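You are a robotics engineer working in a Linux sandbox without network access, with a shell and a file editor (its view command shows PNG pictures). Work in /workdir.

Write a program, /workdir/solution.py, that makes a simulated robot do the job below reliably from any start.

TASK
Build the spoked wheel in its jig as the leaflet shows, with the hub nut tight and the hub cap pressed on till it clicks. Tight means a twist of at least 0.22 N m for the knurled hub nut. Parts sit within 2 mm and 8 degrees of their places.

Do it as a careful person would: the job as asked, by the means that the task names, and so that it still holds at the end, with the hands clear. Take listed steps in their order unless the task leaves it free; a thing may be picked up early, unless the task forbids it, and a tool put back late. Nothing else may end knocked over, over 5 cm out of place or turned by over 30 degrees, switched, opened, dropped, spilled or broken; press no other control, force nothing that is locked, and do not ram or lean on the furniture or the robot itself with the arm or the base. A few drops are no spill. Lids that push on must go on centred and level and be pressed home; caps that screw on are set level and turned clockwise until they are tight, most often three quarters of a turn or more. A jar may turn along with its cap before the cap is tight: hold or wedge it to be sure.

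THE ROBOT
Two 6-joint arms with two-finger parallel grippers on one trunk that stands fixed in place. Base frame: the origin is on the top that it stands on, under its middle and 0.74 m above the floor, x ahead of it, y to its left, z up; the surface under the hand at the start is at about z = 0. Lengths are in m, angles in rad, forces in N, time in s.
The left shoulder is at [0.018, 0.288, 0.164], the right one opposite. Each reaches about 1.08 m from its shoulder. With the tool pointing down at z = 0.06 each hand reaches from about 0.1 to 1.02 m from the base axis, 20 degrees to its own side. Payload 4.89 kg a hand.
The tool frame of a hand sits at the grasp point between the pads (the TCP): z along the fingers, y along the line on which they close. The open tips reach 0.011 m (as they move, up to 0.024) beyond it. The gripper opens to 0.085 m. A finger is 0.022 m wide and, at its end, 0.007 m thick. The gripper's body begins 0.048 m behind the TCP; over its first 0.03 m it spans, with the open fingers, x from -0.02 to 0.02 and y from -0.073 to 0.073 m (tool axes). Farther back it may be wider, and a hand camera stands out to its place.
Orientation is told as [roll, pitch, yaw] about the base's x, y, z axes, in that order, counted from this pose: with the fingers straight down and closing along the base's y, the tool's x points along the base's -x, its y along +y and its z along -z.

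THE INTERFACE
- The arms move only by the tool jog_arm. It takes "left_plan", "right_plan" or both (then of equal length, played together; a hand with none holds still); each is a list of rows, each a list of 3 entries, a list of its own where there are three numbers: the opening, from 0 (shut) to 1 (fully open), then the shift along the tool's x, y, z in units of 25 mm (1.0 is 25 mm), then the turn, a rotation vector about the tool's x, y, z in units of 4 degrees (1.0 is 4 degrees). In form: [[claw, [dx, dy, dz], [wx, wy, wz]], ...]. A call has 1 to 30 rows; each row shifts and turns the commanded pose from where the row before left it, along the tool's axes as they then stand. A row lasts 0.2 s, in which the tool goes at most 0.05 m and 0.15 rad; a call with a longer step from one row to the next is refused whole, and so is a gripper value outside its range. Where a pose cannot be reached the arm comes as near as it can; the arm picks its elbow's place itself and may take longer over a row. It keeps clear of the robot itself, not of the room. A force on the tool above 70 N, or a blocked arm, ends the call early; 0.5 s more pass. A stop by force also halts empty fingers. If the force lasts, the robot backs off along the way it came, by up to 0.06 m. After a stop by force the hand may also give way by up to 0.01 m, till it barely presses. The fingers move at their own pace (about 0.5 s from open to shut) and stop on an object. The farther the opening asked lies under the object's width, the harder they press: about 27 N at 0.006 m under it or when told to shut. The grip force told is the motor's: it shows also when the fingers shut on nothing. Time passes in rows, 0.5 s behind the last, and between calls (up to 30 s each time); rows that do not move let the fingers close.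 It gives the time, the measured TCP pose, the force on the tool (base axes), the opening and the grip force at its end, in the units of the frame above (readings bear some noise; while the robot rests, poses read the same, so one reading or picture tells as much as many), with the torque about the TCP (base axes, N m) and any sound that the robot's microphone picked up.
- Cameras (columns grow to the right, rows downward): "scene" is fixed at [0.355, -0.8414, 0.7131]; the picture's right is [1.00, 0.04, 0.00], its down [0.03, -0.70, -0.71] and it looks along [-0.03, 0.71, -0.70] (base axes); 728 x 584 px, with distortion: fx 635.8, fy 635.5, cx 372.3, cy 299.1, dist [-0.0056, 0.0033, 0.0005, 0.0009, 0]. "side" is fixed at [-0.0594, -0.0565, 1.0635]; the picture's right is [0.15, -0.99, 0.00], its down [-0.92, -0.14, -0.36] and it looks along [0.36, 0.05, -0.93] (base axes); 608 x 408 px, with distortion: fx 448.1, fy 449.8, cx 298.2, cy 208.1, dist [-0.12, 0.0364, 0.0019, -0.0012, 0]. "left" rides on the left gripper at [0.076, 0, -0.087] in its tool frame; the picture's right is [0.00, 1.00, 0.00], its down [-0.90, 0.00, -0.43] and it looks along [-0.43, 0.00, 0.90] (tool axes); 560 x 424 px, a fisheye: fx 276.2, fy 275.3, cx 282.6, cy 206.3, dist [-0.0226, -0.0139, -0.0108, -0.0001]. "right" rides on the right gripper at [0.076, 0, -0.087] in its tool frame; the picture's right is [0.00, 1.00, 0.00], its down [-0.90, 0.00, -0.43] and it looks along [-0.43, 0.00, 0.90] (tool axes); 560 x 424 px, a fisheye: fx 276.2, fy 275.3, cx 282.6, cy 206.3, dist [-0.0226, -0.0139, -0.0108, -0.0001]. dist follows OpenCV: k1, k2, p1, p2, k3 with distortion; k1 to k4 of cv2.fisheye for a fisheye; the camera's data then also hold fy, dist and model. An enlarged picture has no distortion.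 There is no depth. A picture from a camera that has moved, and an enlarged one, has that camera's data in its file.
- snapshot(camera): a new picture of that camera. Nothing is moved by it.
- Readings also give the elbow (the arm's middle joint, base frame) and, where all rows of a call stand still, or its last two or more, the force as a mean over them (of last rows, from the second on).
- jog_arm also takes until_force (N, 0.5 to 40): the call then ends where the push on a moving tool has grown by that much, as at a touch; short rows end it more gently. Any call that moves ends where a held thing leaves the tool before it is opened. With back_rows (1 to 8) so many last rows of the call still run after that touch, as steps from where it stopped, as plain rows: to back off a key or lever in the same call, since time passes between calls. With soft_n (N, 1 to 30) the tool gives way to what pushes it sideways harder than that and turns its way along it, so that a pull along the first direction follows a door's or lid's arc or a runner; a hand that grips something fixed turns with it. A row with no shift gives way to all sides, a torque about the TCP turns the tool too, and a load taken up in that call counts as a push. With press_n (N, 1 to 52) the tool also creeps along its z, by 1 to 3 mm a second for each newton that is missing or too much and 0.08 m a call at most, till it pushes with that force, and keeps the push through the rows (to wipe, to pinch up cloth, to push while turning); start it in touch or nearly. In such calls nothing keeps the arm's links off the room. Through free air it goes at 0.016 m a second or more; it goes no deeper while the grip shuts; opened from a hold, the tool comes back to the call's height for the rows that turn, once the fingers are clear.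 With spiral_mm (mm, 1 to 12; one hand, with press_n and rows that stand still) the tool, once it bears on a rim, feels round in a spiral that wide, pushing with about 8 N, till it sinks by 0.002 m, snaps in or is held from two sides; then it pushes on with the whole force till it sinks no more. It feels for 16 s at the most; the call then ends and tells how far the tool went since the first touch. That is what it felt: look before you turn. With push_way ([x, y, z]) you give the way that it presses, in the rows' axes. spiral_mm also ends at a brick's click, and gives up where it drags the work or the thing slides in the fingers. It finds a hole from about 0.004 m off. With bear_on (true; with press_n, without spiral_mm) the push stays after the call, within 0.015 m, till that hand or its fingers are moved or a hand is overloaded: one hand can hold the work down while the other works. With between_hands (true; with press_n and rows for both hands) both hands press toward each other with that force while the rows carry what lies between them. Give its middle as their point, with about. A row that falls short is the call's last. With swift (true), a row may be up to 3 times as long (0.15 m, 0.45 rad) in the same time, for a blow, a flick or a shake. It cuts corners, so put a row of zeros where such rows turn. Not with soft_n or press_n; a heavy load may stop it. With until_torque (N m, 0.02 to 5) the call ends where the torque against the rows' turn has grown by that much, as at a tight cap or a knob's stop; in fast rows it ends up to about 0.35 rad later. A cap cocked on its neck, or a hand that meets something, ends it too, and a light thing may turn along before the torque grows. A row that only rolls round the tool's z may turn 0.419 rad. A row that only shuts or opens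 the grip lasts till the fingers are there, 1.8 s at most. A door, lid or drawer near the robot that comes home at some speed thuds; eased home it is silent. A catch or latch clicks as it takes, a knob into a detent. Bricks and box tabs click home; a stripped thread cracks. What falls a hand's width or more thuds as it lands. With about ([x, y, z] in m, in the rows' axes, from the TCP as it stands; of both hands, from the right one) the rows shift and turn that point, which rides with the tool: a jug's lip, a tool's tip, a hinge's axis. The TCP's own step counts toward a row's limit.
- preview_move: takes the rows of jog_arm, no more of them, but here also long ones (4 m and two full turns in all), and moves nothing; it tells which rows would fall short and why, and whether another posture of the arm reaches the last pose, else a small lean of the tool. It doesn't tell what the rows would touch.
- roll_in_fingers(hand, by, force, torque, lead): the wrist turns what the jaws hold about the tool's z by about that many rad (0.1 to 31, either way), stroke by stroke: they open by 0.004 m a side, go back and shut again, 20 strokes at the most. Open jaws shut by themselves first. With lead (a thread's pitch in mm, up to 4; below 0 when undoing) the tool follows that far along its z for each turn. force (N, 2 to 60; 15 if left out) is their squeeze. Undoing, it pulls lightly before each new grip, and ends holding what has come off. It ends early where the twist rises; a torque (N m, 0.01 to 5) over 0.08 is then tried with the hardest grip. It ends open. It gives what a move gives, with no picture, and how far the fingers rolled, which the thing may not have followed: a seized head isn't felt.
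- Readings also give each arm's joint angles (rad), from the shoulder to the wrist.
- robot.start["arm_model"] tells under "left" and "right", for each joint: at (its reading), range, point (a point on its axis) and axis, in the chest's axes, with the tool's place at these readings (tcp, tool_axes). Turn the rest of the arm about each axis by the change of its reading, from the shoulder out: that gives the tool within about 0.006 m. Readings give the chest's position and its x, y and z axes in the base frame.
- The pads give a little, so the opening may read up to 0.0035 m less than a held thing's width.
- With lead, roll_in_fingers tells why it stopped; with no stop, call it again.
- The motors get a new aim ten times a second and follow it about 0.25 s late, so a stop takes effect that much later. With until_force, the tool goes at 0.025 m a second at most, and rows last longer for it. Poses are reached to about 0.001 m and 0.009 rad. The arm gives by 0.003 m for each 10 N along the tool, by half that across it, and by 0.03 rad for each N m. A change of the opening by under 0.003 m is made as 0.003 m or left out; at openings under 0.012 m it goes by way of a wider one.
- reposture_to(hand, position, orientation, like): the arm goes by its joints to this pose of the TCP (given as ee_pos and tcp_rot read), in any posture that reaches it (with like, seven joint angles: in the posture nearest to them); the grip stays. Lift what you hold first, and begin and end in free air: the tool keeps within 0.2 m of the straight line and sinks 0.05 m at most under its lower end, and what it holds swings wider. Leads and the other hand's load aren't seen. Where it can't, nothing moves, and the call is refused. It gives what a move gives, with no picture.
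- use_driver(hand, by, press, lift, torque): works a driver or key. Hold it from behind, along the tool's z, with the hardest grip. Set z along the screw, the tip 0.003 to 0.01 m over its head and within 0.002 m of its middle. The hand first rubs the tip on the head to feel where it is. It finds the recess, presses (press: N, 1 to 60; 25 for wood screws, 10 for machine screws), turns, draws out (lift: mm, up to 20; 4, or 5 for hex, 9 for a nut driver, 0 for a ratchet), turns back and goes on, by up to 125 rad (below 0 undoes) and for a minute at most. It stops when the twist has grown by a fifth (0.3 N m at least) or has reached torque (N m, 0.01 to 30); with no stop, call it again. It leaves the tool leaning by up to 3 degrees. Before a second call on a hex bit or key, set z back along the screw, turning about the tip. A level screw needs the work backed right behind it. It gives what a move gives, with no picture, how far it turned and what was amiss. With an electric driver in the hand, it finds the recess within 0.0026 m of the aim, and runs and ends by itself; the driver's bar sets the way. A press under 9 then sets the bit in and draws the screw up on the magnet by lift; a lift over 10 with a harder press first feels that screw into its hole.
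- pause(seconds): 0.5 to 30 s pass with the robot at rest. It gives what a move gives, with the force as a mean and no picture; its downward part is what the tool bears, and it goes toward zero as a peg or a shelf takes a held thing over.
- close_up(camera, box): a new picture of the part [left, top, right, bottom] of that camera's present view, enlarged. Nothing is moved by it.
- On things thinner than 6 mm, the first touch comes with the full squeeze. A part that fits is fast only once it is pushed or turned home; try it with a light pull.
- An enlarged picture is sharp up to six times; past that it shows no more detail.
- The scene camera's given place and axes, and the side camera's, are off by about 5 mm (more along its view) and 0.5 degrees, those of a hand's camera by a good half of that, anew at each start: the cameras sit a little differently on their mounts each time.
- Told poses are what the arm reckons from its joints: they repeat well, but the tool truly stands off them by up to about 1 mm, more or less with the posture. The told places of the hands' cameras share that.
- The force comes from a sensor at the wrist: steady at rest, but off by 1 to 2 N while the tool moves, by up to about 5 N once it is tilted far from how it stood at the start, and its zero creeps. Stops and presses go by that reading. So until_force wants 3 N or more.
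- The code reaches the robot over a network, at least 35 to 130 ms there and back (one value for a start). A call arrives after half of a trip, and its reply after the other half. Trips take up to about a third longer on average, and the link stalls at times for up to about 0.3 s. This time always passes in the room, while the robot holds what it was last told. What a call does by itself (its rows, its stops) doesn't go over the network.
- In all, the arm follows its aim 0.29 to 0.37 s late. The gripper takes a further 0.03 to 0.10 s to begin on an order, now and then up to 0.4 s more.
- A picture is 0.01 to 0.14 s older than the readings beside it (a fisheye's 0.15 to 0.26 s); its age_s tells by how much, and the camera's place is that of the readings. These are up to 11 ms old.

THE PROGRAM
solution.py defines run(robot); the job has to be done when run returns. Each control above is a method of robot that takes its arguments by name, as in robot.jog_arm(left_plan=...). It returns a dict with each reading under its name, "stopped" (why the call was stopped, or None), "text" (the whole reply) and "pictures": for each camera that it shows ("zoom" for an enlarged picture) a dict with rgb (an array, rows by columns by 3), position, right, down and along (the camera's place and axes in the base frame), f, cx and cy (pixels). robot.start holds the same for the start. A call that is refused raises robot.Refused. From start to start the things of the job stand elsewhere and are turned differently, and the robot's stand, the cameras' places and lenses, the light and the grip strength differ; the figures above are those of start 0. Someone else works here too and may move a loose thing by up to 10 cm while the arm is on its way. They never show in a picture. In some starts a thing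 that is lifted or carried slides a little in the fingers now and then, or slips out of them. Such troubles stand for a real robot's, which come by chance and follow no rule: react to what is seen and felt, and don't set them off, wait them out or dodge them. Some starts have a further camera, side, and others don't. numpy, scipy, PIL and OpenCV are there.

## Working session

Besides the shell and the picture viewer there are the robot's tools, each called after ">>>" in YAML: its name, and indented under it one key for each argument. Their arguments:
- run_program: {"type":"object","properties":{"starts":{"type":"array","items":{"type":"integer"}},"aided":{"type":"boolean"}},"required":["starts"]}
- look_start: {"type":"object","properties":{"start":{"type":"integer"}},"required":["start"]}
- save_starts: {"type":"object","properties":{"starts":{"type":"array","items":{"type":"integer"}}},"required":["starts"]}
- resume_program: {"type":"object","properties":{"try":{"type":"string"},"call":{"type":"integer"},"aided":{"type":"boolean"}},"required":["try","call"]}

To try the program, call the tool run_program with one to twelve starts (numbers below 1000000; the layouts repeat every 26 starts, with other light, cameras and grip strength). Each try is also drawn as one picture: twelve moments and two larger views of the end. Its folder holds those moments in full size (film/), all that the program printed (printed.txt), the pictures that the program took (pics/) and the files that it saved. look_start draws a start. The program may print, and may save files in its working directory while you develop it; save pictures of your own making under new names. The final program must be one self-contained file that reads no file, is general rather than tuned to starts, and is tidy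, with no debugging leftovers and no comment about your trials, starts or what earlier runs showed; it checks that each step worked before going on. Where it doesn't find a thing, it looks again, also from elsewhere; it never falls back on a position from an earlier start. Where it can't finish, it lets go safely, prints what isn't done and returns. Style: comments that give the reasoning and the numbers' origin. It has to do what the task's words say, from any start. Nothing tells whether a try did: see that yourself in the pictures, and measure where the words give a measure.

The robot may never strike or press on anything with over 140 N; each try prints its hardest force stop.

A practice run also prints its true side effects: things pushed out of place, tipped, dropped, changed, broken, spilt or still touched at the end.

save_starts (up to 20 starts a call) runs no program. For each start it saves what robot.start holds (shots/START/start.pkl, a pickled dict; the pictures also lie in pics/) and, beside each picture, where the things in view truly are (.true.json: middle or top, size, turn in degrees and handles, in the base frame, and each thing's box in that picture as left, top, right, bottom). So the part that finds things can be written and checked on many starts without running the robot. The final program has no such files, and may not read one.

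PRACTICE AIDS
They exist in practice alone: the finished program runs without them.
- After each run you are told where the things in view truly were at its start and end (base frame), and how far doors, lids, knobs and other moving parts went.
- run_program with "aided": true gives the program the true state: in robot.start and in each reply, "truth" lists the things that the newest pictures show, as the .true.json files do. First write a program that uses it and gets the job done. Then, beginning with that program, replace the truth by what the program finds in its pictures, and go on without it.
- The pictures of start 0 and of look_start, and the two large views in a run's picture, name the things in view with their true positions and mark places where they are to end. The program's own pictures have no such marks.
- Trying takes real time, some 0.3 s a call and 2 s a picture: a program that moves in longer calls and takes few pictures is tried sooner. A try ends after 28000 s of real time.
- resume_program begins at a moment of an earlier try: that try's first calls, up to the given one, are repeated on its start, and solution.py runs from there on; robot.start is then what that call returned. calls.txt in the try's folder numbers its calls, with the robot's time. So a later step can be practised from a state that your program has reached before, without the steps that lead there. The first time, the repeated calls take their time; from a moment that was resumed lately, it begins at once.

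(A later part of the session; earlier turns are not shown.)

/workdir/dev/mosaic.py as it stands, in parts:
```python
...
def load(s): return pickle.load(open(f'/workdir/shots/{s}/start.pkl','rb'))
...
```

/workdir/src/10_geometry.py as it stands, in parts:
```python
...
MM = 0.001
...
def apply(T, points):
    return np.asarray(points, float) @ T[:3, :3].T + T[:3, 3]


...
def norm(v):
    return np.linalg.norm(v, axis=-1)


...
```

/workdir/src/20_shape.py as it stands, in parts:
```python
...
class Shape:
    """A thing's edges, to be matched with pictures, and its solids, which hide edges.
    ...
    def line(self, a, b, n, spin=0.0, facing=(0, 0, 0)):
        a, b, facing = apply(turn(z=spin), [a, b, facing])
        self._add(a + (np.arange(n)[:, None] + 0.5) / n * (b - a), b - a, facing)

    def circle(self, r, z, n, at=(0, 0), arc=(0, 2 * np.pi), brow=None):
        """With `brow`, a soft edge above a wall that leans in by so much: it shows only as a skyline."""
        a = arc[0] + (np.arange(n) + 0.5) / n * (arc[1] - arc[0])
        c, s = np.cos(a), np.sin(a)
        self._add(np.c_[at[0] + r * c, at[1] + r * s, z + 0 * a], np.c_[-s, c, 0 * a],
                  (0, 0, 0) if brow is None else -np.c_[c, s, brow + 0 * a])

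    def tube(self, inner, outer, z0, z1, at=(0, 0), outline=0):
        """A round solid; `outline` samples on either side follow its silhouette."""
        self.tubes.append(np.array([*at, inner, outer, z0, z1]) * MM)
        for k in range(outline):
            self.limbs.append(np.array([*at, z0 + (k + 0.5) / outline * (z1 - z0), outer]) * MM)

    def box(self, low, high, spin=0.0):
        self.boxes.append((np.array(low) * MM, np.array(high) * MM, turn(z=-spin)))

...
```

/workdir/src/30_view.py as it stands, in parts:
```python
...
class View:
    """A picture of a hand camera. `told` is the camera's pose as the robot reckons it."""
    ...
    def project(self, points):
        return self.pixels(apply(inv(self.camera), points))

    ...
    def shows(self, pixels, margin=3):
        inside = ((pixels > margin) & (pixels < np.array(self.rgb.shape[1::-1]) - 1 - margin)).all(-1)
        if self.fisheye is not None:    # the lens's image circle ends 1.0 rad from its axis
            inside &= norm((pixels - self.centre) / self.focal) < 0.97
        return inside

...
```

>>> run_program:
  starts: [0,1,4,8,10,11,13,14,17,21,23,24]
  aided: true

```text
start 0: the program ran to its end; ended at 40 s after 33 calls; force stops 0; side effects: none; picture: runs/019_start0/film.png
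truly, at the start (base frame, m): wheel hub middle [0.377, 0.173, 0.031], turned -96.0 degrees; slotted hub ring middle [0.611, 0.22, 0.008], turned 10.0 degrees; hub cover middle [0.415, -0.219, 0.005], turned -125.0 degrees; steel spoke middle [0.191, 0.275, 0.022], turned 22.0 degrees; steel spoke middle [0.207, 0.239, 0.022], turned 23.0 degrees; steel spoke middle [0.222, 0.203, 0.022], turned 24.0 degrees; steel spoke middle [0.238, 0.168, 0.022], turned 25.0 degrees; steel spoke middle [0.254, 0.132, 0.022], turned 24.0 degrees; steel spoke middle [0.273, -0.184, 0.022], turned -1.0 degrees; steel spoke middle [0.272, -0.223, 0.022], turned -2.0 degrees; steel spoke middle [0.27, -0.262, 0.022], turned -4.0 degrees; steel spoke middle [0.269, -0.301, 0.022], turned -2.0 degrees; steel spoke middle [0.267, -0.34, 0.022], turned -1.0 degrees; flanged axle bush middle [0.467, -0.079, 0.018], turned 24.0 degrees; knurled hub nut middle [0.198, -0.4, 0.006], turned 85.0 degrees; domed hub cap middle [0.071, -0.286, 0.012], turned -167.0 degrees
truly, at the end (base frame, m): wheel hub middle [0.377, 0.173, 0.031], turned -96.0 degrees; slotted hub ring middle [0.611, 0.22, 0.008], turned 10.0 degrees; hub cover middle [0.415, -0.219, 0.005], turned -125.0 degrees; steel spoke middle [0.191, 0.275, 0.022], turned 22.0 degrees; steel spoke middle [0.207, 0.239, 0.022], turned 23.0 degrees; steel spoke middle [0.222, 0.203, 0.022], turned 24.0 degrees; steel spoke middle [0.238, 0.168, 0.022], turned 25.0 degrees; steel spoke middle [0.254, 0.132, 0.022], turned 24.0 degrees; steel spoke middle [0.273, -0.184, 0.022], turned -1.0 degrees; steel spoke middle [0.272, -0.223, 0.022], turned -2.0 degrees; steel spoke middle [0.27, -0.262, 0.022], turned -4.0 degrees; steel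 spoke middle [0.269, -0.301, 0.022], turned -2.0 degrees; steel spoke middle [0.267, -0.34, 0.022], turned -1.0 degrees; flanged axle bush middle [0.467, -0.079, 0.018], turned 24.0 degrees; knurled hub nut middle [0.198, -0.4, 0.006], turned 85.0 degrees; domed hub cap middle [0.071, -0.286, 0.012], turned -167.0 degrees

start 1: the program ran to its end; ended at 40 s after 33 calls; force stops 0; side effects: none; picture: runs/019_start1/film.png
truly, at the start (base frame, m): wheel hub middle [0.07, 0.201, 0.031], turned -33.0 degrees; slotted hub ring middle [0.402, 0.253, 0.008], turned 67.0 degrees; hub cover middle [0.37, -0.206, 0.005], turned -13.0 degrees; steel spoke middle [0.224, 0.324, 0.022], turned 3.0 degrees; steel spoke middle [0.227, 0.286, 0.022], turned 3.0 degrees; steel spoke middle [0.23, 0.247, 0.022], turned 5.0 degrees; steel spoke middle [0.232, 0.208, 0.022], turned 6.0 degrees; steel spoke middle [0.235, 0.169, 0.022], turned 4.0 degrees; steel spoke middle [0.192, -0.234, 0.022], turned 9.0 degrees; steel spoke middle [0.198, -0.273, 0.022], turned 8.0 degrees; steel spoke middle [0.203, -0.311, 0.022], turned 7.0 degrees; steel spoke middle [0.209, -0.35, 0.022], turned 8.0 degrees; steel spoke middle [0.215, -0.389, 0.022], turned 9.0 degrees; flanged axle bush middle [0.301, -0.481, 0.018], turned 175.0 degrees; knurled hub nut middle [0.499, -0.336, 0.006], turned -139.0 degrees; domed hub cap middle [0.378, -0.406, 0.012], turned 116.0 degrees
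truly, at the end (base frame, m): wheel hub middle [0.07, 0.201, 0.031], turned -33.0 degrees; slotted hub ring middle [0.402, 0.253, 0.008], turned 67.0 degrees; hub cover middle [0.37, -0.206, 0.005], turned -13.0 degrees; steel spoke middle [0.224, 0.324, 0.022], turned 3.0 degrees; steel spoke middle [0.227, 0.286, 0.022], turned 3.0 degrees; steel spoke middle [0.23, 0.247, 0.022], turned 5.0 degrees; steel spoke middle [0.232, 0.208, 0.022], turned 6.0 degrees; steel spoke middle [0.235, 0.169, 0.022], turned 4.0 degrees; steel spoke middle [0.192, -0.234, 0.022], turned 9.0 degrees; steel spoke middle [0.198, -0.273, 0.022], turned 8.0 degrees; steel spoke middle [0.203, -0.311, 0.022], turned 7.0 degrees; steel spoke middle [0.209, -0.35, 0.022], turned 8.0 degrees; steel spoke middle [0.215, -0.389, 0.022], turned 9.0 degrees; flanged axle bush middle [0.301, -0.481, 0.018], turned 175.0 degrees; knurled hub nut middle [0.499, -0.336, 0.006], turned -139.0 degrees; domed hub cap middle [0.378, -0.406, 0.012], turned 116.0 degrees

start 4: the program ran to its end; ended at 38 s after 33 calls; force stops 0; side effects: none; picture: runs/019_start4/film.png
truly, at the start (base frame, m): wheel hub middle [0.584, 0.314, 0.031], turned -152.0 degrees; slotted hub ring middle [0.489, 0.173, 0.008], turned 27.0 degrees; hub cover middle [0.388, -0.221, 0.005], turned -31.0 degrees; steel spoke middle [0.286, 0.31, 0.022], turned 13.0 degrees; steel spoke middle [0.295, 0.272, 0.022], turned 13.0 degrees; steel spoke middle [0.305, 0.235, 0.022], turned 15.0 degrees; steel spoke middle [0.314, 0.197, 0.022], turned 16.0 degrees; steel spoke middle [0.324, 0.159, 0.022], turned 14.0 degrees; steel spoke middle [0.259, -0.223, 0.022], turned 1.0 degrees;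 steel spoke middle [0.259, -0.262, 0.022], turned -1.0 degrees; steel spoke middle [0.259, -0.301, 0.022], turned -2.0 degrees; steel spoke middle [0.259, -0.34, 0.022], turned -1.0 degrees; steel spoke middle [0.259, -0.379, 0.022], turned 1.0 degrees; flanged axle bush middle [0.412, -0.311, 0.018], turned 77.0 degrees; knurled hub nut middle [0.052, -0.295, 0.006], turned 79.0 degrees; domed hub cap middle [0.442, -0.417, 0.012], turned 31.0 degrees
truly, at the end (base frame, m): wheel hub middle [0.584, 0.314, 0.031], turned -152.0 degrees; slotted hub ring middle [0.489, 0.173, 0.008], turned 27.0 degrees; hub cover middle [0.388, -0.221, 0.005], turned -31.0 degrees; steel spoke middle [0.286, 0.31, 0.022], turned 13.0 degrees; steel spoke middle [0.295, 0.272, 0.022], turned 13.0 degrees; steel spoke middle [0.305, 0.235, 0.022], turned 15.0 degrees; steel spoke middle [0.314, 0.197, 0.022], turned 16.0 degrees; steel spoke middle [0.324, 0.159, 0.022], turned 14.0 degrees; steel spoke middle [0.259, -0.223, 0.022], turned 1.0 degrees; steel spoke middle [0.259, -0.262, 0.022], turned -1.0 degrees; steel spoke middle [0.259, -0.301, 0.022], turned -2.0 degrees; steel spoke middle [0.259, -0.34, 0.022], turned -1.0 degrees; steel spoke middle [0.259, -0.379, 0.022], turned 1.0 degrees; flanged axle bush middle [0.412, -0.311, 0.018], turned 77.0 degrees; knurled hub nut middle [0.052, -0.295, 0.006], turned 79.0 degrees; domed hub cap middle [0.442, -0.417, 0.012], turned 31.0 degrees

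start 8: the program ran to its end; ended at 39 s after 33 calls; force stops 0; side effects: none; picture: runs/019_start8/film.png
truly, at the start (base frame, m): wheel hub middle [0.117, 0.29, 0.031], turned 59.0 degrees; slotted hub ring middle [0.374, 0.278, 0.008], turned 53.0 degrees; hub cover middle [0.572, -0.261, 0.005], turned 15.0 degrees; steel spoke middle [0.246, 0.272, 0.022], turned 2.0 degrees; steel spoke middle [0.249, 0.233, 0.022], turned 2.0 degrees; steel spoke middle [0.251, 0.194, 0.022], turned 4.0 degrees; steel spoke middle [0.254, 0.155, 0.022], turned 5.0 degrees; steel spoke middle [0.256, 0.116, 0.022], turned 4.0 degrees; steel spoke middle [0.261, -0.208, 0.022], turned 0.0 degrees; steel spoke middle [0.26, -0.247, 0.022], turned -2.0 degrees; steel spoke middle [0.26, -0.286, 0.022], turned -3.0 degrees; steel spoke middle [0.259, -0.325, 0.022], turned -2.0 degrees; steel spoke middle [0.258, -0.363, 0.022], turned 0.0 degrees; flanged axle bush middle [0.184, -0.427, 0.018], turned 124.0 degrees; knurled hub nut middle [0.155, -0.231, 0.006], turned -21.0 degrees; domed hub cap middle [0.362, -0.261, 0.012], turned -70.0 degrees
truly, at the end (base frame, m): wheel hub middle [0.117, 0.29, 0.031], turned 59.0 degrees; slotted hub ring middle [0.374, 0.278, 0.008], turned 53.0 degrees; hub cover middle [0.572, -0.261, 0.005], turned 15.0 degrees; steel spoke middle [0.246, 0.272, 0.022], turned 2.0 degrees; steel spoke middle [0.249, 0.233, 0.022], turned 2.0 degrees; steel spoke middle [0.251, 0.194, 0.022], turned 4.0 degrees; steel spoke middle [0.254, 0.155, 0.022], turned 5.0 degrees; steel spoke middle [0.256, 0.116, 0.022], turned 4.0 degrees; steel spoke middle [0.261, -0.208, 0.022], turned 0.0 degrees; steel spoke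 middle [0.26, -0.247, 0.022], turned -2.0 degrees; steel spoke middle [0.26, -0.286, 0.022], turned -3.0 degrees; steel spoke middle [0.259, -0.325, 0.022], turned -2.0 degrees; steel spoke middle [0.258, -0.363, 0.022], turned 0.0 degrees; flanged axle bush middle [0.184, -0.427, 0.018], turned 124.0 degrees; knurled hub nut middle [0.155, -0.231, 0.006], turned -21.0 degrees; domed hub cap middle [0.362, -0.261, 0.012], turned -70.0 degrees

start 10: the program ran to its end; ended at 38 s after 33 calls; force stops 0; side effects: none; picture: runs/019_start10/film.png
truly, at the start (base frame, m): wheel hub middle [0.311, 0.359, 0.031], turned 27.0 degrees; slotted hub ring middle [0.364, 0.141, 0.008], turned 161.0 degrees; hub cover middle [0.076, -0.276, 0.005], turned 176.0 degrees; steel spoke middle [0.252, 0.28, 0.022], turned -10.0 degrees; steel spoke middle [0.246, 0.241, 0.022], turned -10.0 degrees; steel spoke middle [0.24, 0.202, 0.022], turned -8.0 degrees; steel spoke middle [0.234, 0.164, 0.022], turned -7.0 degrees; steel spoke middle [0.228, 0.125, 0.022], turned -8.0 degrees; steel spoke middle [0.258, -0.271, 0.022], turned 5.0 degrees; steel spoke middle [0.261, -0.309, 0.022], turned 3.0 degrees; steel spoke middle [0.263, -0.348, 0.022], turned 2.0 degrees; steel spoke middle [0.265, -0.387, 0.022], turned 3.0 degrees; steel spoke middle [0.267, -0.426, 0.022], turned 5.0 degrees; flanged axle bush middle [0.504, -0.395, 0.018], turned -98.0 degrees; knurled hub nut middle [0.354, -0.281, 0.006], turned -1.0 degrees; domed hub cap middle [0.37, -0.458, 0.012], turned 84.0 degrees
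truly, at the end (base frame, m): wheel hub middle [0.311, 0.359, 0.031], turned 27.0 degrees; slotted hub ring middle [0.364, 0.141, 0.008], turned 161.0 degrees; hub cover middle [0.076, -0.276, 0.005], turned 176.0 degrees; steel spoke middle [0.252, 0.28, 0.022], turned -10.0 degrees; steel spoke middle [0.246, 0.241, 0.022], turned -10.0 degrees; steel spoke middle [0.24, 0.202, 0.022], turned -8.0 degrees; steel spoke middle [0.234, 0.164, 0.022], turned -7.0 degrees; steel spoke middle [0.228, 0.125, 0.022], turned -8.0 degrees; steel spoke middle [0.258, -0.271, 0.022], turned 5.0 degrees; steel spoke middle [0.261, -0.309, 0.022], turned 3.0 degrees; steel spoke middle [0.263, -0.348, 0.022], turned 2.0 degrees; steel spoke middle [0.265, -0.387, 0.022], turned 3.0 degrees; steel spoke middle [0.267, -0.426, 0.022], turned 5.0 degrees; flanged axle bush middle [0.504, -0.395, 0.018], turned -98.0 degrees; knurled hub nut middle [0.354, -0.281, 0.006], turned -1.0 degrees; domed hub cap middle [0.37, -0.458, 0.012], turned 84.0 degrees

start 11: the program ran to its end; ended at 40 s after 33 calls; force stops 0; side effects: none; picture: runs/019_start11/film.png
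truly, at the start (base frame, m): wheel hub middle [0.187, 0.401, 0.031], turned -13.0 degrees; slotted hub ring middle [0.463, 0.276, 0.008], turned -67.0 degrees; hub cover middle [0.551, -0.388, 0.005], turned -77.0 degrees; steel spoke middle [0.127, 0.291, 0.022], turned 30.0 degrees; steel spoke middle [0.147, 0.257, 0.022], turned 30.0 degrees; steel spoke middle [0.168, 0.224, 0.022], turned 32.0 degrees; steel spoke middle [0.188, 0.191, 0.022], turned 33.0 degrees; steel spoke middle [0.208, 0.157, 0.022], turned 32.0 degrees; steel spoke middle [0.264, -0.254, 0.022], turned -4.0 degrees; steel spoke middle [0.26, -0.292, 0.022], turned -6.0 degrees; steel spoke middle [0.256, -0.331, 0.022], turned -7.0 degrees; steel spoke middle [0.253, -0.37, 0.022], turned -6.0 degrees; steel spoke middle [0.249, -0.409, 0.022], turned -4.0 degrees; flanged axle bush middle [0.141, -0.245, 0.018], turned -139.0 degrees; knurled hub nut middle [0.376, -0.468, 0.006], turned -111.0 degrees; domed hub cap middle [0.293, -0.489, 0.012], turned 49.0 degrees
truly, at the end (base frame, m): wheel hub middle [0.187, 0.401, 0.031], turned -13.0 degrees; slotted hub ring middle [0.463, 0.276, 0.008], turned -67.0 degrees; hub cover middle [0.551, -0.388, 0.005], turned -77.0 degrees; steel spoke middle [0.127, 0.291, 0.022], turned 30.0 degrees; steel spoke middle [0.147, 0.257, 0.022], turned 30.0 degrees; steel spoke middle [0.168, 0.224, 0.022], turned 32.0 degrees; steel spoke middle [0.188, 0.191, 0.022], turned 33.0 degrees; steel spoke middle [0.208, 0.157, 0.022], turned 32.0 degrees; steel spoke middle [0.264, -0.254, 0.022], turned -4.0 degrees; steel spoke middle [0.26, -0.292, 0.022], turned -6.0 degrees; steel spoke middle [0.256, -0.331, 0.022], turned -7.0 degrees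; steel spoke middle [0.253, -0.37, 0.022], turned -6.0 degrees; steel spoke middle [0.249, -0.409, 0.022], turned -4.0 degrees; flanged axle bush middle [0.141, -0.245, 0.018], turned -139.0 degrees; knurled hub nut middle [0.376, -0.468, 0.006], turned -111.0 degrees; domed hub cap middle [0.293, -0.489, 0.012], turned 49.0 degrees

start 13: the program ran to its end; ended at 38 s after 33 calls; force stops 0; side effects: none; picture: runs/019_start13/film.png
truly, at the start (base frame, m): wheel hub middle [0.356, 0.279, 0.031], turned -166.0 degrees; slotted hub ring middle [0.193, 0.428, 0.008], turned 0.0 degrees; hub cover middle [0.316, -0.471, 0.005], turned 7.0 degrees; steel spoke middle [0.153, 0.284, 0.022], turned -24.0 degrees; steel spoke middle [0.138, 0.248, 0.022], turned -24.0 degrees; steel spoke middle [0.122, 0.212, 0.022], turned -23.0 degrees; steel spoke middle [0.107, 0.176, 0.022], turned -22.0 degrees; steel spoke middle [0.092, 0.14, 0.022], turned -23.0 degrees; steel spoke middle [0.23, -0.192, 0.022], turned 0.0 degrees; steel spoke middle [0.229, -0.231, 0.022], turned -2.0 degrees; steel spoke middle [0.228, -0.27, 0.022], turned -3.0 degrees; steel spoke middle [0.227, -0.308, 0.022], turned -2.0 degrees; steel spoke middle [0.225, -0.347, 0.022], turned -1.0 degrees; flanged axle bush middle [0.45, -0.008, 0.018], turned 166.0 degrees; knurled hub nut middle [0.406, -0.249, 0.006], turned 109.0 degrees; domed hub cap middle [0.426, -0.349, 0.012], turned 36.0 degrees
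truly, at the end (base frame, m): wheel hub middle [0.356, 0.279, 0.031], turned -166.0 degrees; slotted hub ring middle [0.193, 0.428, 0.008], turned 0.0 degrees; hub cover middle [0.316, -0.471, 0.005], turned 7.0 degrees; steel spoke middle [0.153, 0.284, 0.022], turned -24.0 degrees; steel spoke middle [0.138, 0.248, 0.022], turned -24.0 degrees; steel spoke middle [0.122, 0.212, 0.022], turned -23.0 degrees; steel spoke middle [0.107, 0.176, 0.022], turned -22.0 degrees; steel spoke middle [0.092, 0.14, 0.022], turned -23.0 degrees; steel spoke middle [0.23, -0.192, 0.022], turned 0.0 degrees; steel spoke middle [0.229, -0.231, 0.022], turned -2.0 degrees; steel spoke middle [0.228, -0.27, 0.022], turned -3.0 degrees; steel spoke middle [0.227, -0.308, 0.022], turned -2.0 degrees; steel spoke middle [0.225, -0.347, 0.022], turned -1.0 degrees; flanged axle bush middle [0.45, -0.008, 0.018], turned 166.0 degrees; knurled hub nut middle [0.406, -0.249, 0.006], turned 109.0 degrees; domed hub cap middle [0.426, -0.349, 0.012], turned 36.0 degrees

start 14: the program ran to its end; ended at 40 s after 33 calls; force stops 0; side effects: none; picture: runs/019_start14/film.png
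truly, at the start (base frame, m): wheel hub middle [0.301, 0.236, 0.031], turned 3.0 degrees; slotted hub ring middle [0.369, 0.12, 0.008], turned -29.0 degrees; hub cover middle [-0.01, -0.202, 0.005], turned 132.0 degrees; steel spoke middle [0.142, 0.253, 0.022], turned -4.0 degrees; steel spoke middle [0.14, 0.214, 0.022], turned -4.0 degrees; steel spoke middle [0.138, 0.175, 0.022], turned -3.0 degrees; steel spoke middle [0.136, 0.136, 0.022], turned -2.0 degrees; steel spoke middle [0.133, 0.097, 0.022], turned -3.0 degrees; steel spoke middle [0.215, -0.259, 0.022], turned -1.0 degrees; steel spoke middle [0.214, -0.298, 0.022], turned -2.0 degrees; steel spoke middle [0.213, -0.337, 0.022], turned -3.0 degrees; steel spoke middle [0.212, -0.376, 0.022], turned -2.0 degrees; steel spoke middle [0.21, -0.415, 0.022], turned -1.0 degrees; flanged axle bush middle [0.404, -0.367, 0.018], turned -136.0 degrees; knurled hub nut middle [0.214, -0.486, 0.006], turned -17.0 degrees; domed hub cap middle [0.34, -0.284, 0.012], turned -154.0 degrees
truly, at the end (base frame, m): wheel hub middle [0.301, 0.236, 0.031], turned 3.0 degrees; slotted hub ring middle [0.369, 0.12, 0.008], turned -29.0 degrees; hub cover middle [-0.01, -0.202, 0.005], turned 132.0 degrees; steel spoke middle [0.142, 0.253, 0.022], turned -4.0 degrees; steel spoke middle [0.14, 0.214, 0.022], turned -4.0 degrees; steel spoke middle [0.138, 0.175, 0.022], turned -3.0 degrees; steel spoke middle [0.136, 0.136, 0.022], turned -2.0 degrees; steel spoke middle [0.133, 0.097, 0.022], turned -3.0 degrees; steel spoke middle [0.215, -0.259, 0.022], turned -1.0 degrees; steel spoke middle [0.214, -0.298, 0.022], turned -2.0 degrees; steel spoke middle [0.213, -0.337, 0.022], turned -3.0 degrees; steel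 spoke middle [0.212, -0.376, 0.022], turned -2.0 degrees; steel spoke middle [0.21, -0.415, 0.022], turned -1.0 degrees; flanged axle bush middle [0.404, -0.367, 0.018], turned -136.0 degrees; knurled hub nut middle [0.214, -0.486, 0.006], turned -17.0 degrees; domed hub cap middle [0.34, -0.284, 0.012], turned -154.0 degrees

start 17: the program ran to its end; ended at 38 s after 33 calls; force stops 0; side effects: none; picture: runs/019_start17/film.png
truly, at the start (base frame, m): wheel hub middle [0.395, 0.336, 0.031], turned -5.0 degrees; slotted hub ring middle [0.444, 0.173, 0.008], turned -1.0 degrees; hub cover middle [0.191, -0.481, 0.005], turned 27.0 degrees; steel spoke middle [0.201, 0.328, 0.022], turned 6.0 degrees; steel spoke middle [0.206, 0.289, 0.022], turned 6.0 degrees; steel spoke middle [0.21, 0.25, 0.022], turned 7.0 degrees; steel spoke middle [0.215, 0.211, 0.022], turned 8.0 degrees; steel spoke middle [0.22, 0.173, 0.022], turned 7.0 degrees; steel spoke middle [0.225, -0.204, 0.022], turned -18.0 degrees; steel spoke middle [0.213, -0.241, 0.022], turned -19.0 degrees; steel spoke middle [0.2, -0.278, 0.022], turned -20.0 degrees; steel spoke middle [0.187, -0.315, 0.022], turned -19.0 degrees; steel spoke middle [0.175, -0.352, 0.022], turned -18.0 degrees; flanged axle bush middle [0.434, -0.185, 0.018], turned -47.0 degrees; knurled hub nut middle [0.453, -0.337, 0.006], turned 39.0 degrees; domed hub cap middle [0.526, -0.272, 0.012], turned 74.0 degrees
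truly, at the end (base frame, m): wheel hub middle [0.395, 0.336, 0.031], turned -5.0 degrees; slotted hub ring middle [0.444, 0.173, 0.008], turned -1.0 degrees; hub cover middle [0.191, -0.481, 0.005], turned 27.0 degrees; steel spoke middle [0.201, 0.328, 0.022], turned 6.0 degrees; steel spoke middle [0.206, 0.289, 0.022], turned 6.0 degrees; steel spoke middle [0.21, 0.25, 0.022], turned 7.0 degrees; steel spoke middle [0.215, 0.211, 0.022], turned 8.0 degrees; steel spoke middle [0.22, 0.173, 0.022], turned 7.0 degrees; steel spoke middle [0.225, -0.204, 0.022], turned -18.0 degrees; steel spoke middle [0.213, -0.241, 0.022], turned -19.0 degrees; steel spoke middle [0.2, -0.278, 0.022], turned -20.0 degrees; steel spoke middle [0.187, -0.315, 0.022], turned -19.0 degrees; steel spoke middle [0.175, -0.352, 0.022], turned -18.0 degrees; flanged axle bush middle [0.434, -0.185, 0.018], turned -47.0 degrees; knurled hub nut middle [0.453, -0.337, 0.006], turned 39.0 degrees; domed hub cap middle [0.526, -0.272, 0.012], turned 74.0 degrees

start 21: the program ran to its end; ended at 37 s after 33 calls; force stops 0; side effects: none; picture: runs/019_start21/film.png
truly, at the start (base frame, m): wheel hub middle [0.321, 0.379, 0.031], turned 86.0 degrees; slotted hub ring middle [0.278, 0.244, 0.008], turned -155.0 degrees; hub cover middle [0.596, -0.203, 0.005], turned 49.0 degrees; steel spoke middle [0.098, 0.289, 0.022], turned 23.0 degrees; steel spoke middle [0.114, 0.254, 0.022], turned 23.0 degrees; steel spoke middle [0.13, 0.218, 0.022], turned 25.0 degrees; steel spoke middle [0.146, 0.183, 0.022], turned 26.0 degrees; steel spoke middle [0.162, 0.147, 0.022], turned 24.0 degrees; steel spoke middle [0.225, -0.213, 0.022], turned -10.0 degrees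; steel spoke middle [0.217, -0.251, 0.022], turned -12.0 degrees; steel spoke middle [0.21, -0.29, 0.022], turned -13.0 degrees; steel spoke middle [0.202, -0.328, 0.022], turned -12.0 degrees; steel spoke middle [0.195, -0.366, 0.022], turned -10.0 degrees; flanged axle bush middle [0.319, -0.252, 0.018], turned 40.0 degrees; knurled hub nut middle [0.54, -0.357, 0.006], turned -102.0 degrees; domed hub cap middle [0.478, -0.391, 0.012], turned 85.0 degrees
truly, at the end (base frame, m): wheel hub middle [0.321, 0.379, 0.031], turned 86.0 degrees; slotted hub ring middle [0.278, 0.244, 0.008], turned -155.0 degrees; hub cover middle [0.596, -0.203, 0.005], turned 49.0 degrees; steel spoke middle [0.098, 0.289, 0.022], turned 23.0 degrees; steel spoke middle [0.114, 0.254, 0.022], turned 23.0 degrees; steel spoke middle [0.13, 0.218, 0.022], turned 25.0 degrees; steel spoke middle [0.146, 0.183, 0.022], turned 26.0 degrees; steel spoke middle [0.162, 0.147, 0.022], turned 24.0 degrees; steel spoke middle [0.225, -0.213, 0.022], turned -10.0 degrees; steel spoke middle [0.217, -0.251, 0.022], turned -12.0 degrees; steel spoke middle [0.21, -0.29, 0.022], turned -13.0 degrees; steel spoke middle [0.202, -0.328, 0.022], turned -12.0 degrees; steel spoke middle [0.195, -0.366, 0.022], turned -10.0 degrees; flanged axle bush middle [0.319, -0.252, 0.018], turned 40.0 degrees; knurled hub nut middle [0.54, -0.357, 0.006], turned -102.0 degrees; domed hub cap middle [0.478, -0.391, 0.012], turned 85.0 degrees

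start 23: the program ran to its end; ended at 39 s after 33 calls; force stops 0; side effects: none; picture: runs/019_start23/film.png
truly, at the start (base frame, m): wheel hub middle [0.327, 0.371, 0.031], turned 96.0 degrees; slotted hub ring middle [0.508, 0.244, 0.008], turned 98.0 degrees; hub cover middle [0.415, -0.201, 0.005], turned -103.0 degrees; steel spoke middle [0.216, 0.278, 0.022], turned 3.0 degrees; steel spoke middle [0.219, 0.239, 0.022], turned 3.0 degrees; steel spoke middle [0.222, 0.2, 0.022], turned 5.0 degrees; steel spoke middle [0.225, 0.162, 0.022], turned 6.0 degrees; steel spoke middle [0.228, 0.123, 0.022], turned 4.0 degrees; steel spoke middle [0.141, -0.197, 0.022], turned 25.0 degrees; steel spoke middle [0.157, -0.233, 0.022], turned 24.0 degrees; steel spoke middle [0.173, -0.268, 0.022], turned 23.0 degrees; steel spoke middle [0.189, -0.304, 0.022], turned 24.0 degrees; steel spoke middle [0.205, -0.339, 0.022], turned 25.0 degrees; flanged axle bush middle [0.369, -0.196, 0.009], turned 123.0 degrees; knurled hub nut middle [0.382, -0.391, 0.006], turned -138.0 degrees; domed hub cap middle [0.293, -0.432, 0.012], turned -83.0 degrees
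truly, at the end (base frame, m): wheel hub middle [0.327, 0.371, 0.031], turned 96.0 degrees; slotted hub ring middle [0.508, 0.244, 0.008], turned 98.0 degrees; hub cover middle [0.415, -0.201, 0.005], turned -103.0 degrees; steel spoke middle [0.216, 0.278, 0.022], turned 3.0 degrees; steel spoke middle [0.219, 0.239, 0.022], turned 3.0 degrees; steel spoke middle [0.222, 0.2, 0.022], turned 5.0 degrees; steel spoke middle [0.225, 0.162, 0.022], turned 6.0 degrees; steel spoke middle [0.228, 0.123, 0.022], turned 4.0 degrees; steel spoke middle [0.141, -0.197, 0.022], turned 25.0 degrees; steel spoke middle [0.157, -0.233, 0.022], turned 24.0 degrees; steel spoke middle [0.173, -0.268, 0.022], turned 23.0 degrees; steel spoke middle [0.189, -0.304, 0.022], turned 24.0 degrees; steel spoke middle [0.205, -0.339, 0.022], turned 25.0 degrees; flanged axle bush middle [0.369, -0.196, 0.009], turned 123.0 degrees; knurled hub nut middle [0.382, -0.391, 0.006], turned -138.0 degrees; domed hub cap middle [0.293, -0.432, 0.012], turned -83.0 degrees

start 24: the program ran to its end; ended at 39 s after 33 calls; force stops 0; side effects: none; picture: runs/019_start24/film.png
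truly, at the start (base frame, m): wheel hub middle [0.447, 0.277, 0.031], turned -85.0 degrees; slotted hub ring middle [0.406, 0.167, 0.008], turned 66.0 degrees; hub cover middle [0.588, -0.406, 0.005], turned -14.0 degrees; steel spoke middle [0.217, 0.235, 0.022], turned 35.0 degrees; steel spoke middle [0.24, 0.203, 0.022], turned 35.0 degrees; steel spoke middle [0.263, 0.172, 0.022], turned 37.0 degrees; steel spoke middle [0.286, 0.141, 0.022], turned 38.0 degrees; steel spoke middle [0.309, 0.109, 0.022], turned 37.0 degrees; steel spoke middle [0.246, -0.266, 0.022], turned 6.0 degrees; steel spoke middle [0.249, -0.305, 0.022], turned 5.0 degrees; steel spoke middle [0.253, -0.344, 0.022], turned 3.0 degrees; steel spoke middle [0.256, -0.383, 0.022], turned 5.0 degrees; steel spoke middle [0.259, -0.422, 0.022], turned 6.0 degrees; knurled hub nut middle [0.365, -0.529, 0.006], turned 95.0 degrees; domed hub cap middle [0.485, -0.377, 0.012], turned 107.0 degrees; leaflet middle [0.579, -0.09, 0.133], turned -88.0 degrees
truly, at the end (base frame, m): wheel hub middle [0.447, 0.277, 0.031], turned -85.0 degrees; slotted hub ring middle [0.406, 0.167, 0.008], turned 66.0 degrees; hub cover middle [0.588, -0.406, 0.005], turned -14.0 degrees; steel spoke middle [0.217, 0.235, 0.022], turned 35.0 degrees; steel spoke middle [0.24, 0.203, 0.022], turned 35.0 degrees; steel spoke middle [0.263, 0.172, 0.022], turned 37.0 degrees; steel spoke middle [0.286, 0.141, 0.022], turned 38.0 degrees; steel spoke middle [0.309, 0.109, 0.022], turned 37.0 degrees; steel spoke middle [0.246, -0.266, 0.022], turned 6.0 degrees; steel spoke middle [0.249, -0.305, 0.022], turned 5.0 degrees; steel spoke middle [0.253, -0.344, 0.022], turned 3.0 degrees; steel spoke middle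 [0.256, -0.383, 0.022], turned 5.0 degrees; steel spoke middle [0.259, -0.422, 0.022], turned 6.0 degrees; flanged axle bush middle [0.096, -0.267, 0.018], turned -37.0 degrees; knurled hub nut middle [0.365, -0.529, 0.006], turned 95.0 degrees; domed hub cap middle [0.485, -0.377, 0.012], turned 107.0 degrees
```

```bash
cd /workdir; python3 - <<'EOF'
import pickle,cv2,numpy as np
R=[]
for n in (8,13,14,21,24):
    L=pickle.load(open(f'runs/019_start{n}/log.pkl','rb'))
    R.append(np.hstack([cv2.resize(e['pic']['rgb'][:340,30:530,::-1],(350,238),interpolation=cv2.INTER_AREA) for e in L if e['tag']=='wide']))
print(L[1]['pic']['f'])
cv2.imwrite('view/s.jpg',np.vstack(R),[1,90])
EOF
```

```text
361.0
```

View /workdir/view/s.jpg

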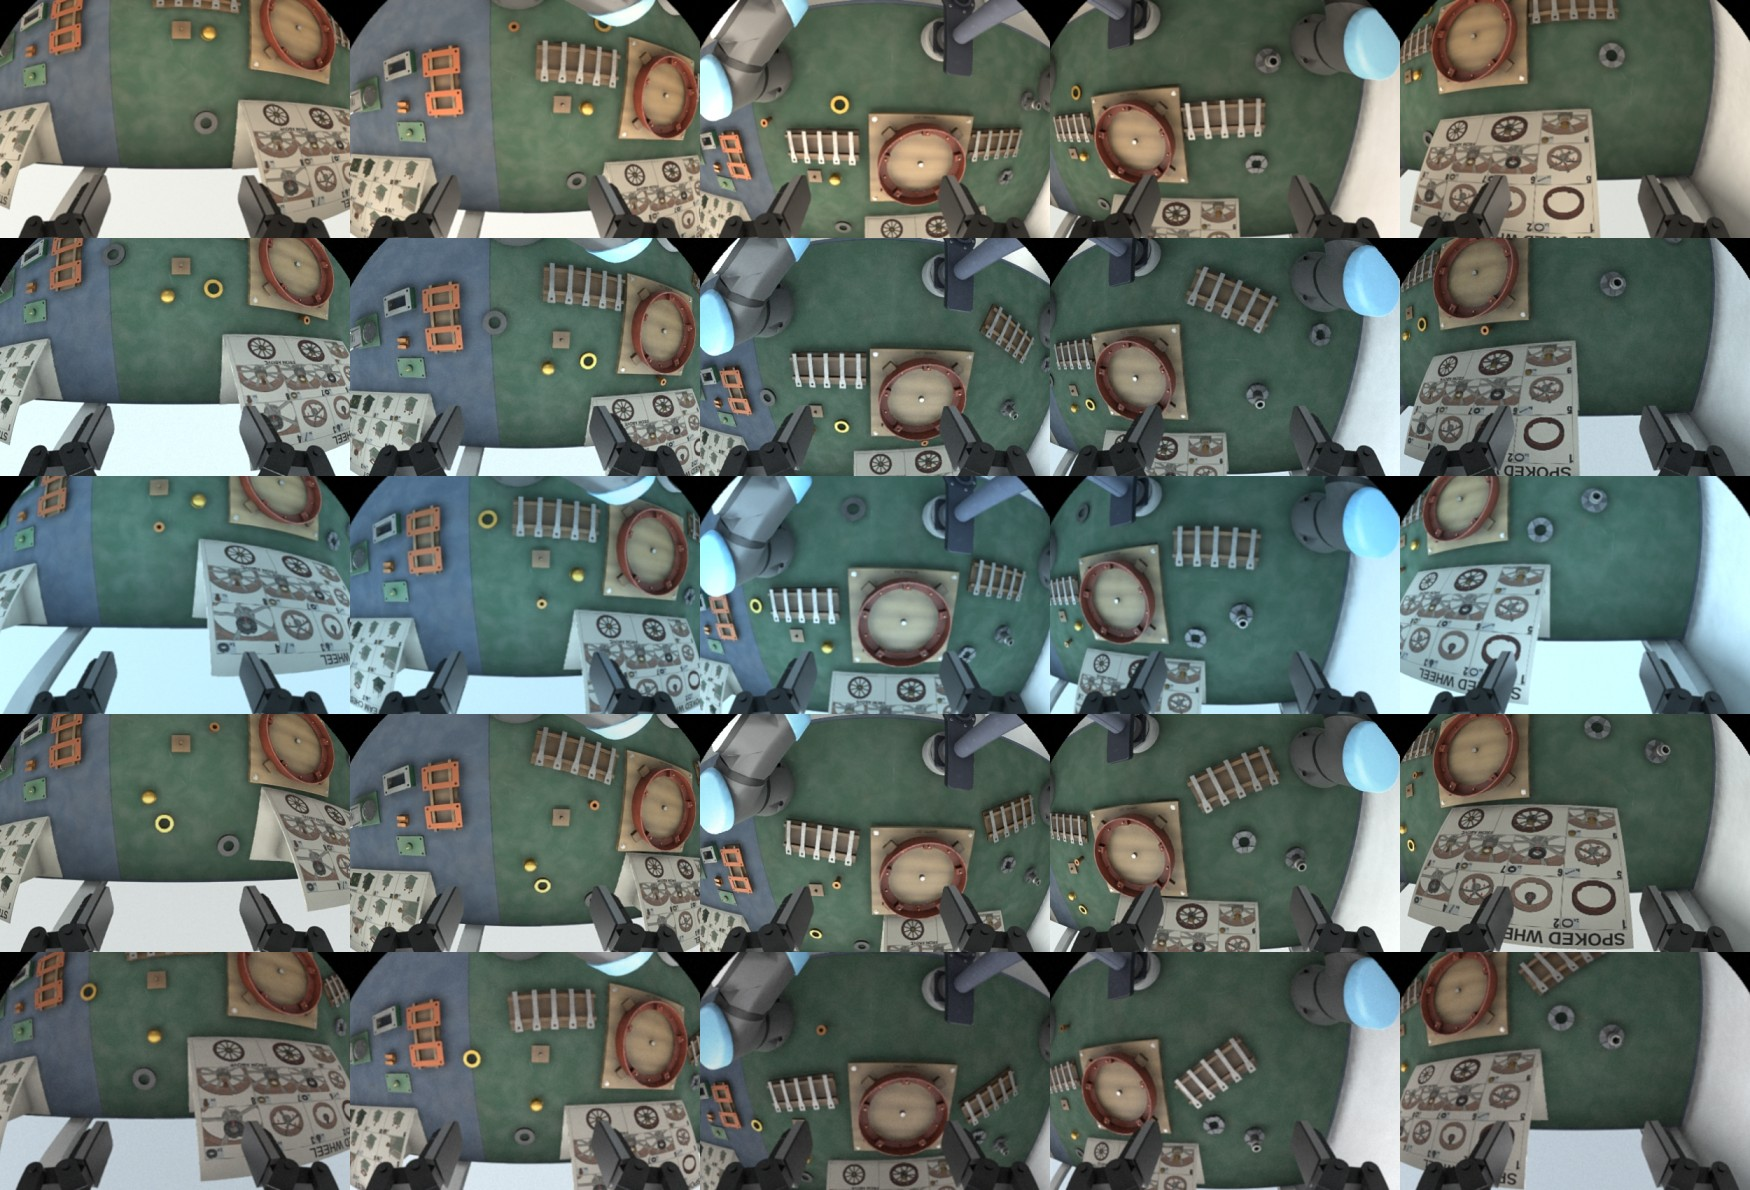

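```bash
cd /workdir && python3 - <<'EOF'
s=open('src/20_shape.py').read().rstrip()+'''

    def distance(self, points):
        """How far the points lie from the nearest solid; below zero inside one."""
        gaps = []
        for x, y, inner, outer, z0, z1 in self.tubes:
            r, z = norm(points[:, :2] - (x, y)), points[:, 2]
            gaps.append(np.c_[np.maximum(r - outer, inner - r if inner else -outer), np.maximum(z0 - z, z - z1)])
        for low, high, back in self.boxes:
            p = apply(back, points)
            gaps.append(np.maximum(low - p, p - high))
        return np.min([norm(np.maximum(g, 0)) + np.minimum(g.max(1), 0) for g in gaps], axis=0)


'''
open('src/20_shape.py','w').write(s)
EOF
cat > src/25_models.py <<'EOF'
# The sizes below were measured by fitting these same models to close-ups from
# several sides; they are good to about 0.2 mm. In the hub, the ring and the rim,
# x points along a slot or at a low pin.

FIFTH = 2 * np.pi / 5
PIN_CIRCLE = 96.15 * MM
BOARD_TOP, RIM_TOP, RIM_RADIUS = 14.5 * MM, 58.6 * MM, 108.4 * MM
RACK_TOP = 20 * MM


def board_shape():
    s = Shape()
    s.box((-129.7, -129.7, 0), (129.7, 129.7, 14.5))
    for k in range(4):
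        s.line((129.7, -129.7, 14.5), (129.7, 129.7, 14.5), 25, k * np.pi / 2)
        s.box((110.5, -13, 14.5), (132, 13, 38), (k + 0.5) * np.pi / 2)     # the stops round the rim
    return s


def pin_shape():
    s = Shape()
    s.tube(0, 7.0, 14.5, 23.7, outline=4)
    s.circle(7.0, 14.5, 24)
    s.circle(5.5, 25.7, 30)
    return s


def rim_shape():
    s = Shape()
    s.tube(106.95, 109.9, 14.5, 58.6)
    s.tube(86.87, 106.95, 23, 26.4)
    for r, z in ((109.9, 58.6), (106.95, 58.6), (86.87, 26.4)):
        s.circle(r, z, 110)
    for k in range(10):
        a = k * FIFTH / 2
        at = PIN_CIRCLE / MM * np.array([np.cos(a), np.sin(a)])
        foot, tip = (43.2, 51.9) if k % 2 else (26.4, 35.4)
        s.tube(0, 2.5, foot, tip - 2.5, at, outline=3)
        s.circle(1.5, tip, 12, at)
        if k % 2:       # the high pins stand on blocks
            s.box((87.2, -8.85, 26.4), (106.95, 8.85, foot), a)
            s.line((87.2, -8.85, foot), (87.2, 8.85, foot), 8, a)
            for y in (-8.85, 8.85):
                s.line((87.2, y, foot), (106, y, foot), 8, a)
    return s


def leaflet_shape():
    """A card that leans back from its foot at x = 0; a stair of boxes fills the room under it."""
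    s = Shape()
    s.line((0, -210, 0), (0, 210, 0), 50)
    for y in (-210, 210):
        s.line((0, y, 0), (190, y, 265), 35)
    for k in range(14):
        s.box((k * 190 / 14, -210, 0), (193, 210, (k + 0.7) * 265 / 14))
    return s


def slotted_shape(bore):
    s = Shape()
    s.tube(bore, 28, 0, 11.5, outline=3)
    s.circle(28, 0, 60)
    s.circle(28, 11.5, 60)
    gap = np.arcsin(6.7 / 27.5)
    for k in range(5):
        a = k * FIFTH
        s.circle(27.5, 16.5, 10, arc=(a + gap, a + FIFTH - gap))
        for x0, x1, half in ((14.5, 19, 2.5), (19, 26.5, 6), (23.5, 25.5, 9.5)):
            s.box((x0, -half, 11.5), (x1, half, 16.5), a + FIFTH / 2)
        for side in (-1, 1):
            s.line((14.5, side * 6.7, 16.5), (26, side * 6.7, 16.5), 7, a)
            s.line((14.5, side * 5.45, 12), (26, side * 5.45, 12), 7, a, facing=(0, -side, 0))
    return s


def hub_shape():
    s = slotted_shape(0)
    s.tube(0, 13, 12, 48.5, outline=12)
    s.tube(7.45, 11, 49.5, 61.5, outline=5)
    for r, z, n in ((13, 41.5, 24), (11, 49.5, 24), (11, 61.5, 40), (7.45, 61.5, 40)):
        s.circle(r, z, n)
    return s


def ring_shape():
    s = slotted_shape(13.45)
    s.circle(13.45, 0, 40)
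    s.circle(13.45, 11.5, 40)
    return s


def washer_shape(bore, r, height):
    s = Shape()
    s.tube(bore, r, 0, height, outline=2)
    for z in (0, height):
        s.circle(r, z, 67)
        s.circle(bore, z, 50)
    return s


def bush_shape():
    s = Shape()
    s.tube(0, 7.1, 1.5, 28, outline=12)
    s.tube(4.95, 10.5, 28, 36, outline=4)
    for r, z, n in ((6.75, 0, 24), (10.5, 28, 36), (10.5, 36, 40), (4.95, 36, 24)):
        s.circle(r, z, n)
    return s


def cap_shape():
    s = Shape()
    s.tube(0, 16.5, 0, 3)
    s.tube(0, 15.55, 3, 16.3, outline=6)
    s.tube(0, 13, 16.3, 20.6)
    s.tube(0, 4, 20.6, 22.5)
    for r, z in ((11.5, 0), (16.5, 0), (16.5, 3), (15.55, 3)):
        s.circle(r, z, 44)
    s.circle(15.55, 16.3, 56, brow=0.0)
    s.circle(13, 20.6, 48, brow=0.6)
    return s


def spoke_shape():
    """The eye is at the origin and the plain end at -x."""
    s = Shape()
    s.box((-80.8, -4.95, 0), (-3.3, 4.95, 4))
    s.box((-7.8, -7.95, 0), (8.75, 7.95, 4))
    half = [(-80.8, 4.95), (-19.7, 4.95), (-7.8, 7.95), (8.75, 7.95)]
    corners = np.array(half + [(x, -y) for x, y in half[::-1]])
    for z, up in ((0, -1), (4, 1)):
        s.circle(3.3, z, 18)
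        for a, b in zip(corners, np.roll(corners, -1, axis=0)):
            s.line((*a, z), (*b, z), max(7, int(norm(b - a) / 3)), facing=(0, 0, up))
    return s


BOARD, PIN, RIM, LEAFLET = board_shape(), pin_shape(), rim_shape(), leaflet_shape()


EOF
cat > dev/col.py <<'EOF'
import glob,pickle
for f in sorted(glob.glob('src/[1-4]*.py')): exec(open(f).read())
np.set_printoptions(precision=2,suppress=True,linewidth=220)
def ch(px,w): l=np.log((px.astype(float)+2)/w); return np.c_[l[:,1]-l[:,0],l[:,2]-l[:,1]]
for d in sorted(glob.glob('runs/019*')):
    L=pickle.load(open(d+'/log.pkl','rb')); W=[View(e['pic']) for e in L if e['tag']=='wide']; Z=[View(e['pic']) for e in L if e['tag']=='survey']
    ws=[np.concatenate([v.rgb[315:345,60:130].reshape(-1,3),v.rgb[315:345,435:505].reshape(-1,3)]) for v in W]
    ws=np.array([np.median(x/np.maximum(x.mean(1,keepdims=True),1),0) for x in ws]); w=ws.mean(0)
    out={}
    def sample(name,pts):
        v=min(W,key=lambda v:norm(v.project(pts.mean(0))-(282,120))); uv=v.project(pts); uv=uv[v.shows(uv)].round().astype(int)
        if len(uv): out.setdefault(name,[]).append(np.median(ch(v.rgb[uv[:,1],uv[:,0]],w),0))
    a=np.linspace(0,6.28,20); c=np.c_[np.cos(a),np.sin(a),0*a]
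    for t in L[0]['truth']:
        n=t['name'].split()[-1]; p=np.array(t['centre']); 
        if n in('leaflet',): continue
        r,z=dict(hub=(.02,.015),ring=(.02,.015),cover=(.02,.009),spoke=(0.001,.024),bush=(.007,.034),nut=(.017,.011),cap=(.007,.02))[n]; p[2]=z; sample(n,p+r*c)
    sample('mat',np.array([.5,.45,0])+.04*c); sample('blue',np.array([.4,-.58,0])+.02*c)
    print(d[9:].ljust(8),w,ws.std(0).max().round(3),' '.join(f'{k}{np.median(v,0)}' for k,v in out.items()))
EOF
python3 dev/col.py
```

```text
start0   [0.99 0.99 1.02] 0.002 hub[-0.  0.] ring[0.01 0.01] cover[-0.03 -0.03] spoke[-0.02 -0.04] bush[-0.27 -0.36] nut[-0.19 -0.56] cap[-0.24 -0.71] mat[ 0.21 -0.17] blue[0.07 0.08]
start1   [1.   1.   0.99] 0.003 hub[0.   0.02] ring[0.01 0.02] cover[-0.04 -0.01] spoke[-0.02 -0.02] bush[-0.36 -0.36] nut[-0.11 -0.55] cap[-0.13 -0.58] mat[ 0.22 -0.14] blue[0.07 0.09]
start10  [0.96 1.   1.04] 0.004 hub[-0. -0.] ring[0.   0.01] cover[-0.03 -0.02] spoke[-0.05 -0.05] bush[-0.21 -0.35] nut[-0.04 -0.43] cap[-0.12 -0.49] mat[ 0.19 -0.15] blue[0.08 0.11]
start11  [0.99 1.01 0.99] 0.002 hub[0.   0.02] ring[0.   0.02] cover[-0.02 -0.  ] spoke[-0.02 -0.02] bush[-0.31 -0.33] nut[-0.03 -0.45] cap[-0.07 -0.58] mat[ 0.21 -0.15] blue[0.07 0.1 ]
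start13  [0.93 1.02 1.05] 0.004 hub[-0.    0.02] ring[0.02 0.  ] cover[-0.01 -0.03] spoke[-0.04 -0.03] bush[-0.28 -0.33] nut[-0.08 -0.48] cap[-0.22 -0.64] mat[ 0.22 -0.15] blue[0.07 0.1 ]
start14  [0.8  1.04 1.16] 0.004 hub[-0.05  0.  ] ring[-0.04  0.01] cover[-0.07 -0.02] spoke[-0.07 -0.04] bush[-0.43 -0.41] nut[-0.29 -0.64] cap[-0.24 -0.61] mat[ 0.19 -0.16] blue[0.03 0.09]
start17  [1.01 1.02 0.97] 0.004 hub[-0.    0.03] ring[-0.01  0.04] cover[-0.04  0.01] spoke[-0.03  0.  ] bush[-0.38 -0.36] nut[-0.22 -0.57] cap[-0.23 -0.63] mat[ 0.2  -0.14] blue[0.06 0.12]
start21  [0.97 1.02 1.01] 0.002 hub[-0.    0.02] ring[-0.    0.02] cover[-0.03 -0.01] spoke[-0.02 -0.02] bush[-0.36 -0.36] nut[-0.06 -0.43] cap[-0.12 -0.54] mat[ 0.21 -0.15] blue[0.06 0.09]
start23  [1.01 1.02 0.97] 0.004 hub[0.02 0.02] ring[0.01 0.04] cover[-0.03 -0.  ] spoke[-0.02 -0.01] bush[ 0.17 -0.17] nut[-0.06 -0.48] cap[-0.2  -0.61] mat[ 0.22 -0.14] blue[0.08 0.11]
start24  [0.99 1.   1.01] 0.001 hub[ 0.01 -0.01] ring[0.02 0.01] cover[ 0.01 -0.01] spoke[-0.02 -0.03] nut[-0.09 -0.5 ] cap[-0.18 -0.61] mat[ 0.23 -0.15] blue[0.09 0.11]
start4   [0.99 1.   1.01] 0.003 hub[ 0.   -0.01] ring[0.01 0.02] cover[-0.   -0.03] spoke[-0.1  -0.08] bush[-0.35 -0.36] nut[-0.2  -0.58] cap[-0.13 -0.6 ] mat[ 0.21 -0.15] blue[0.06 0.09]
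start8   [1.06 1.01 0.93] 0.003 hub[0.01 0.03] ring[0.02 0.04] cover[-0.01  0.01] spoke[-0.01 -0.  ] bush[-0.35 -0.37] nut[-0.11 -0.54] cap[-0.22 -0.65] mat[ 0.21 -0.13] blue[0.08 0.11]
```

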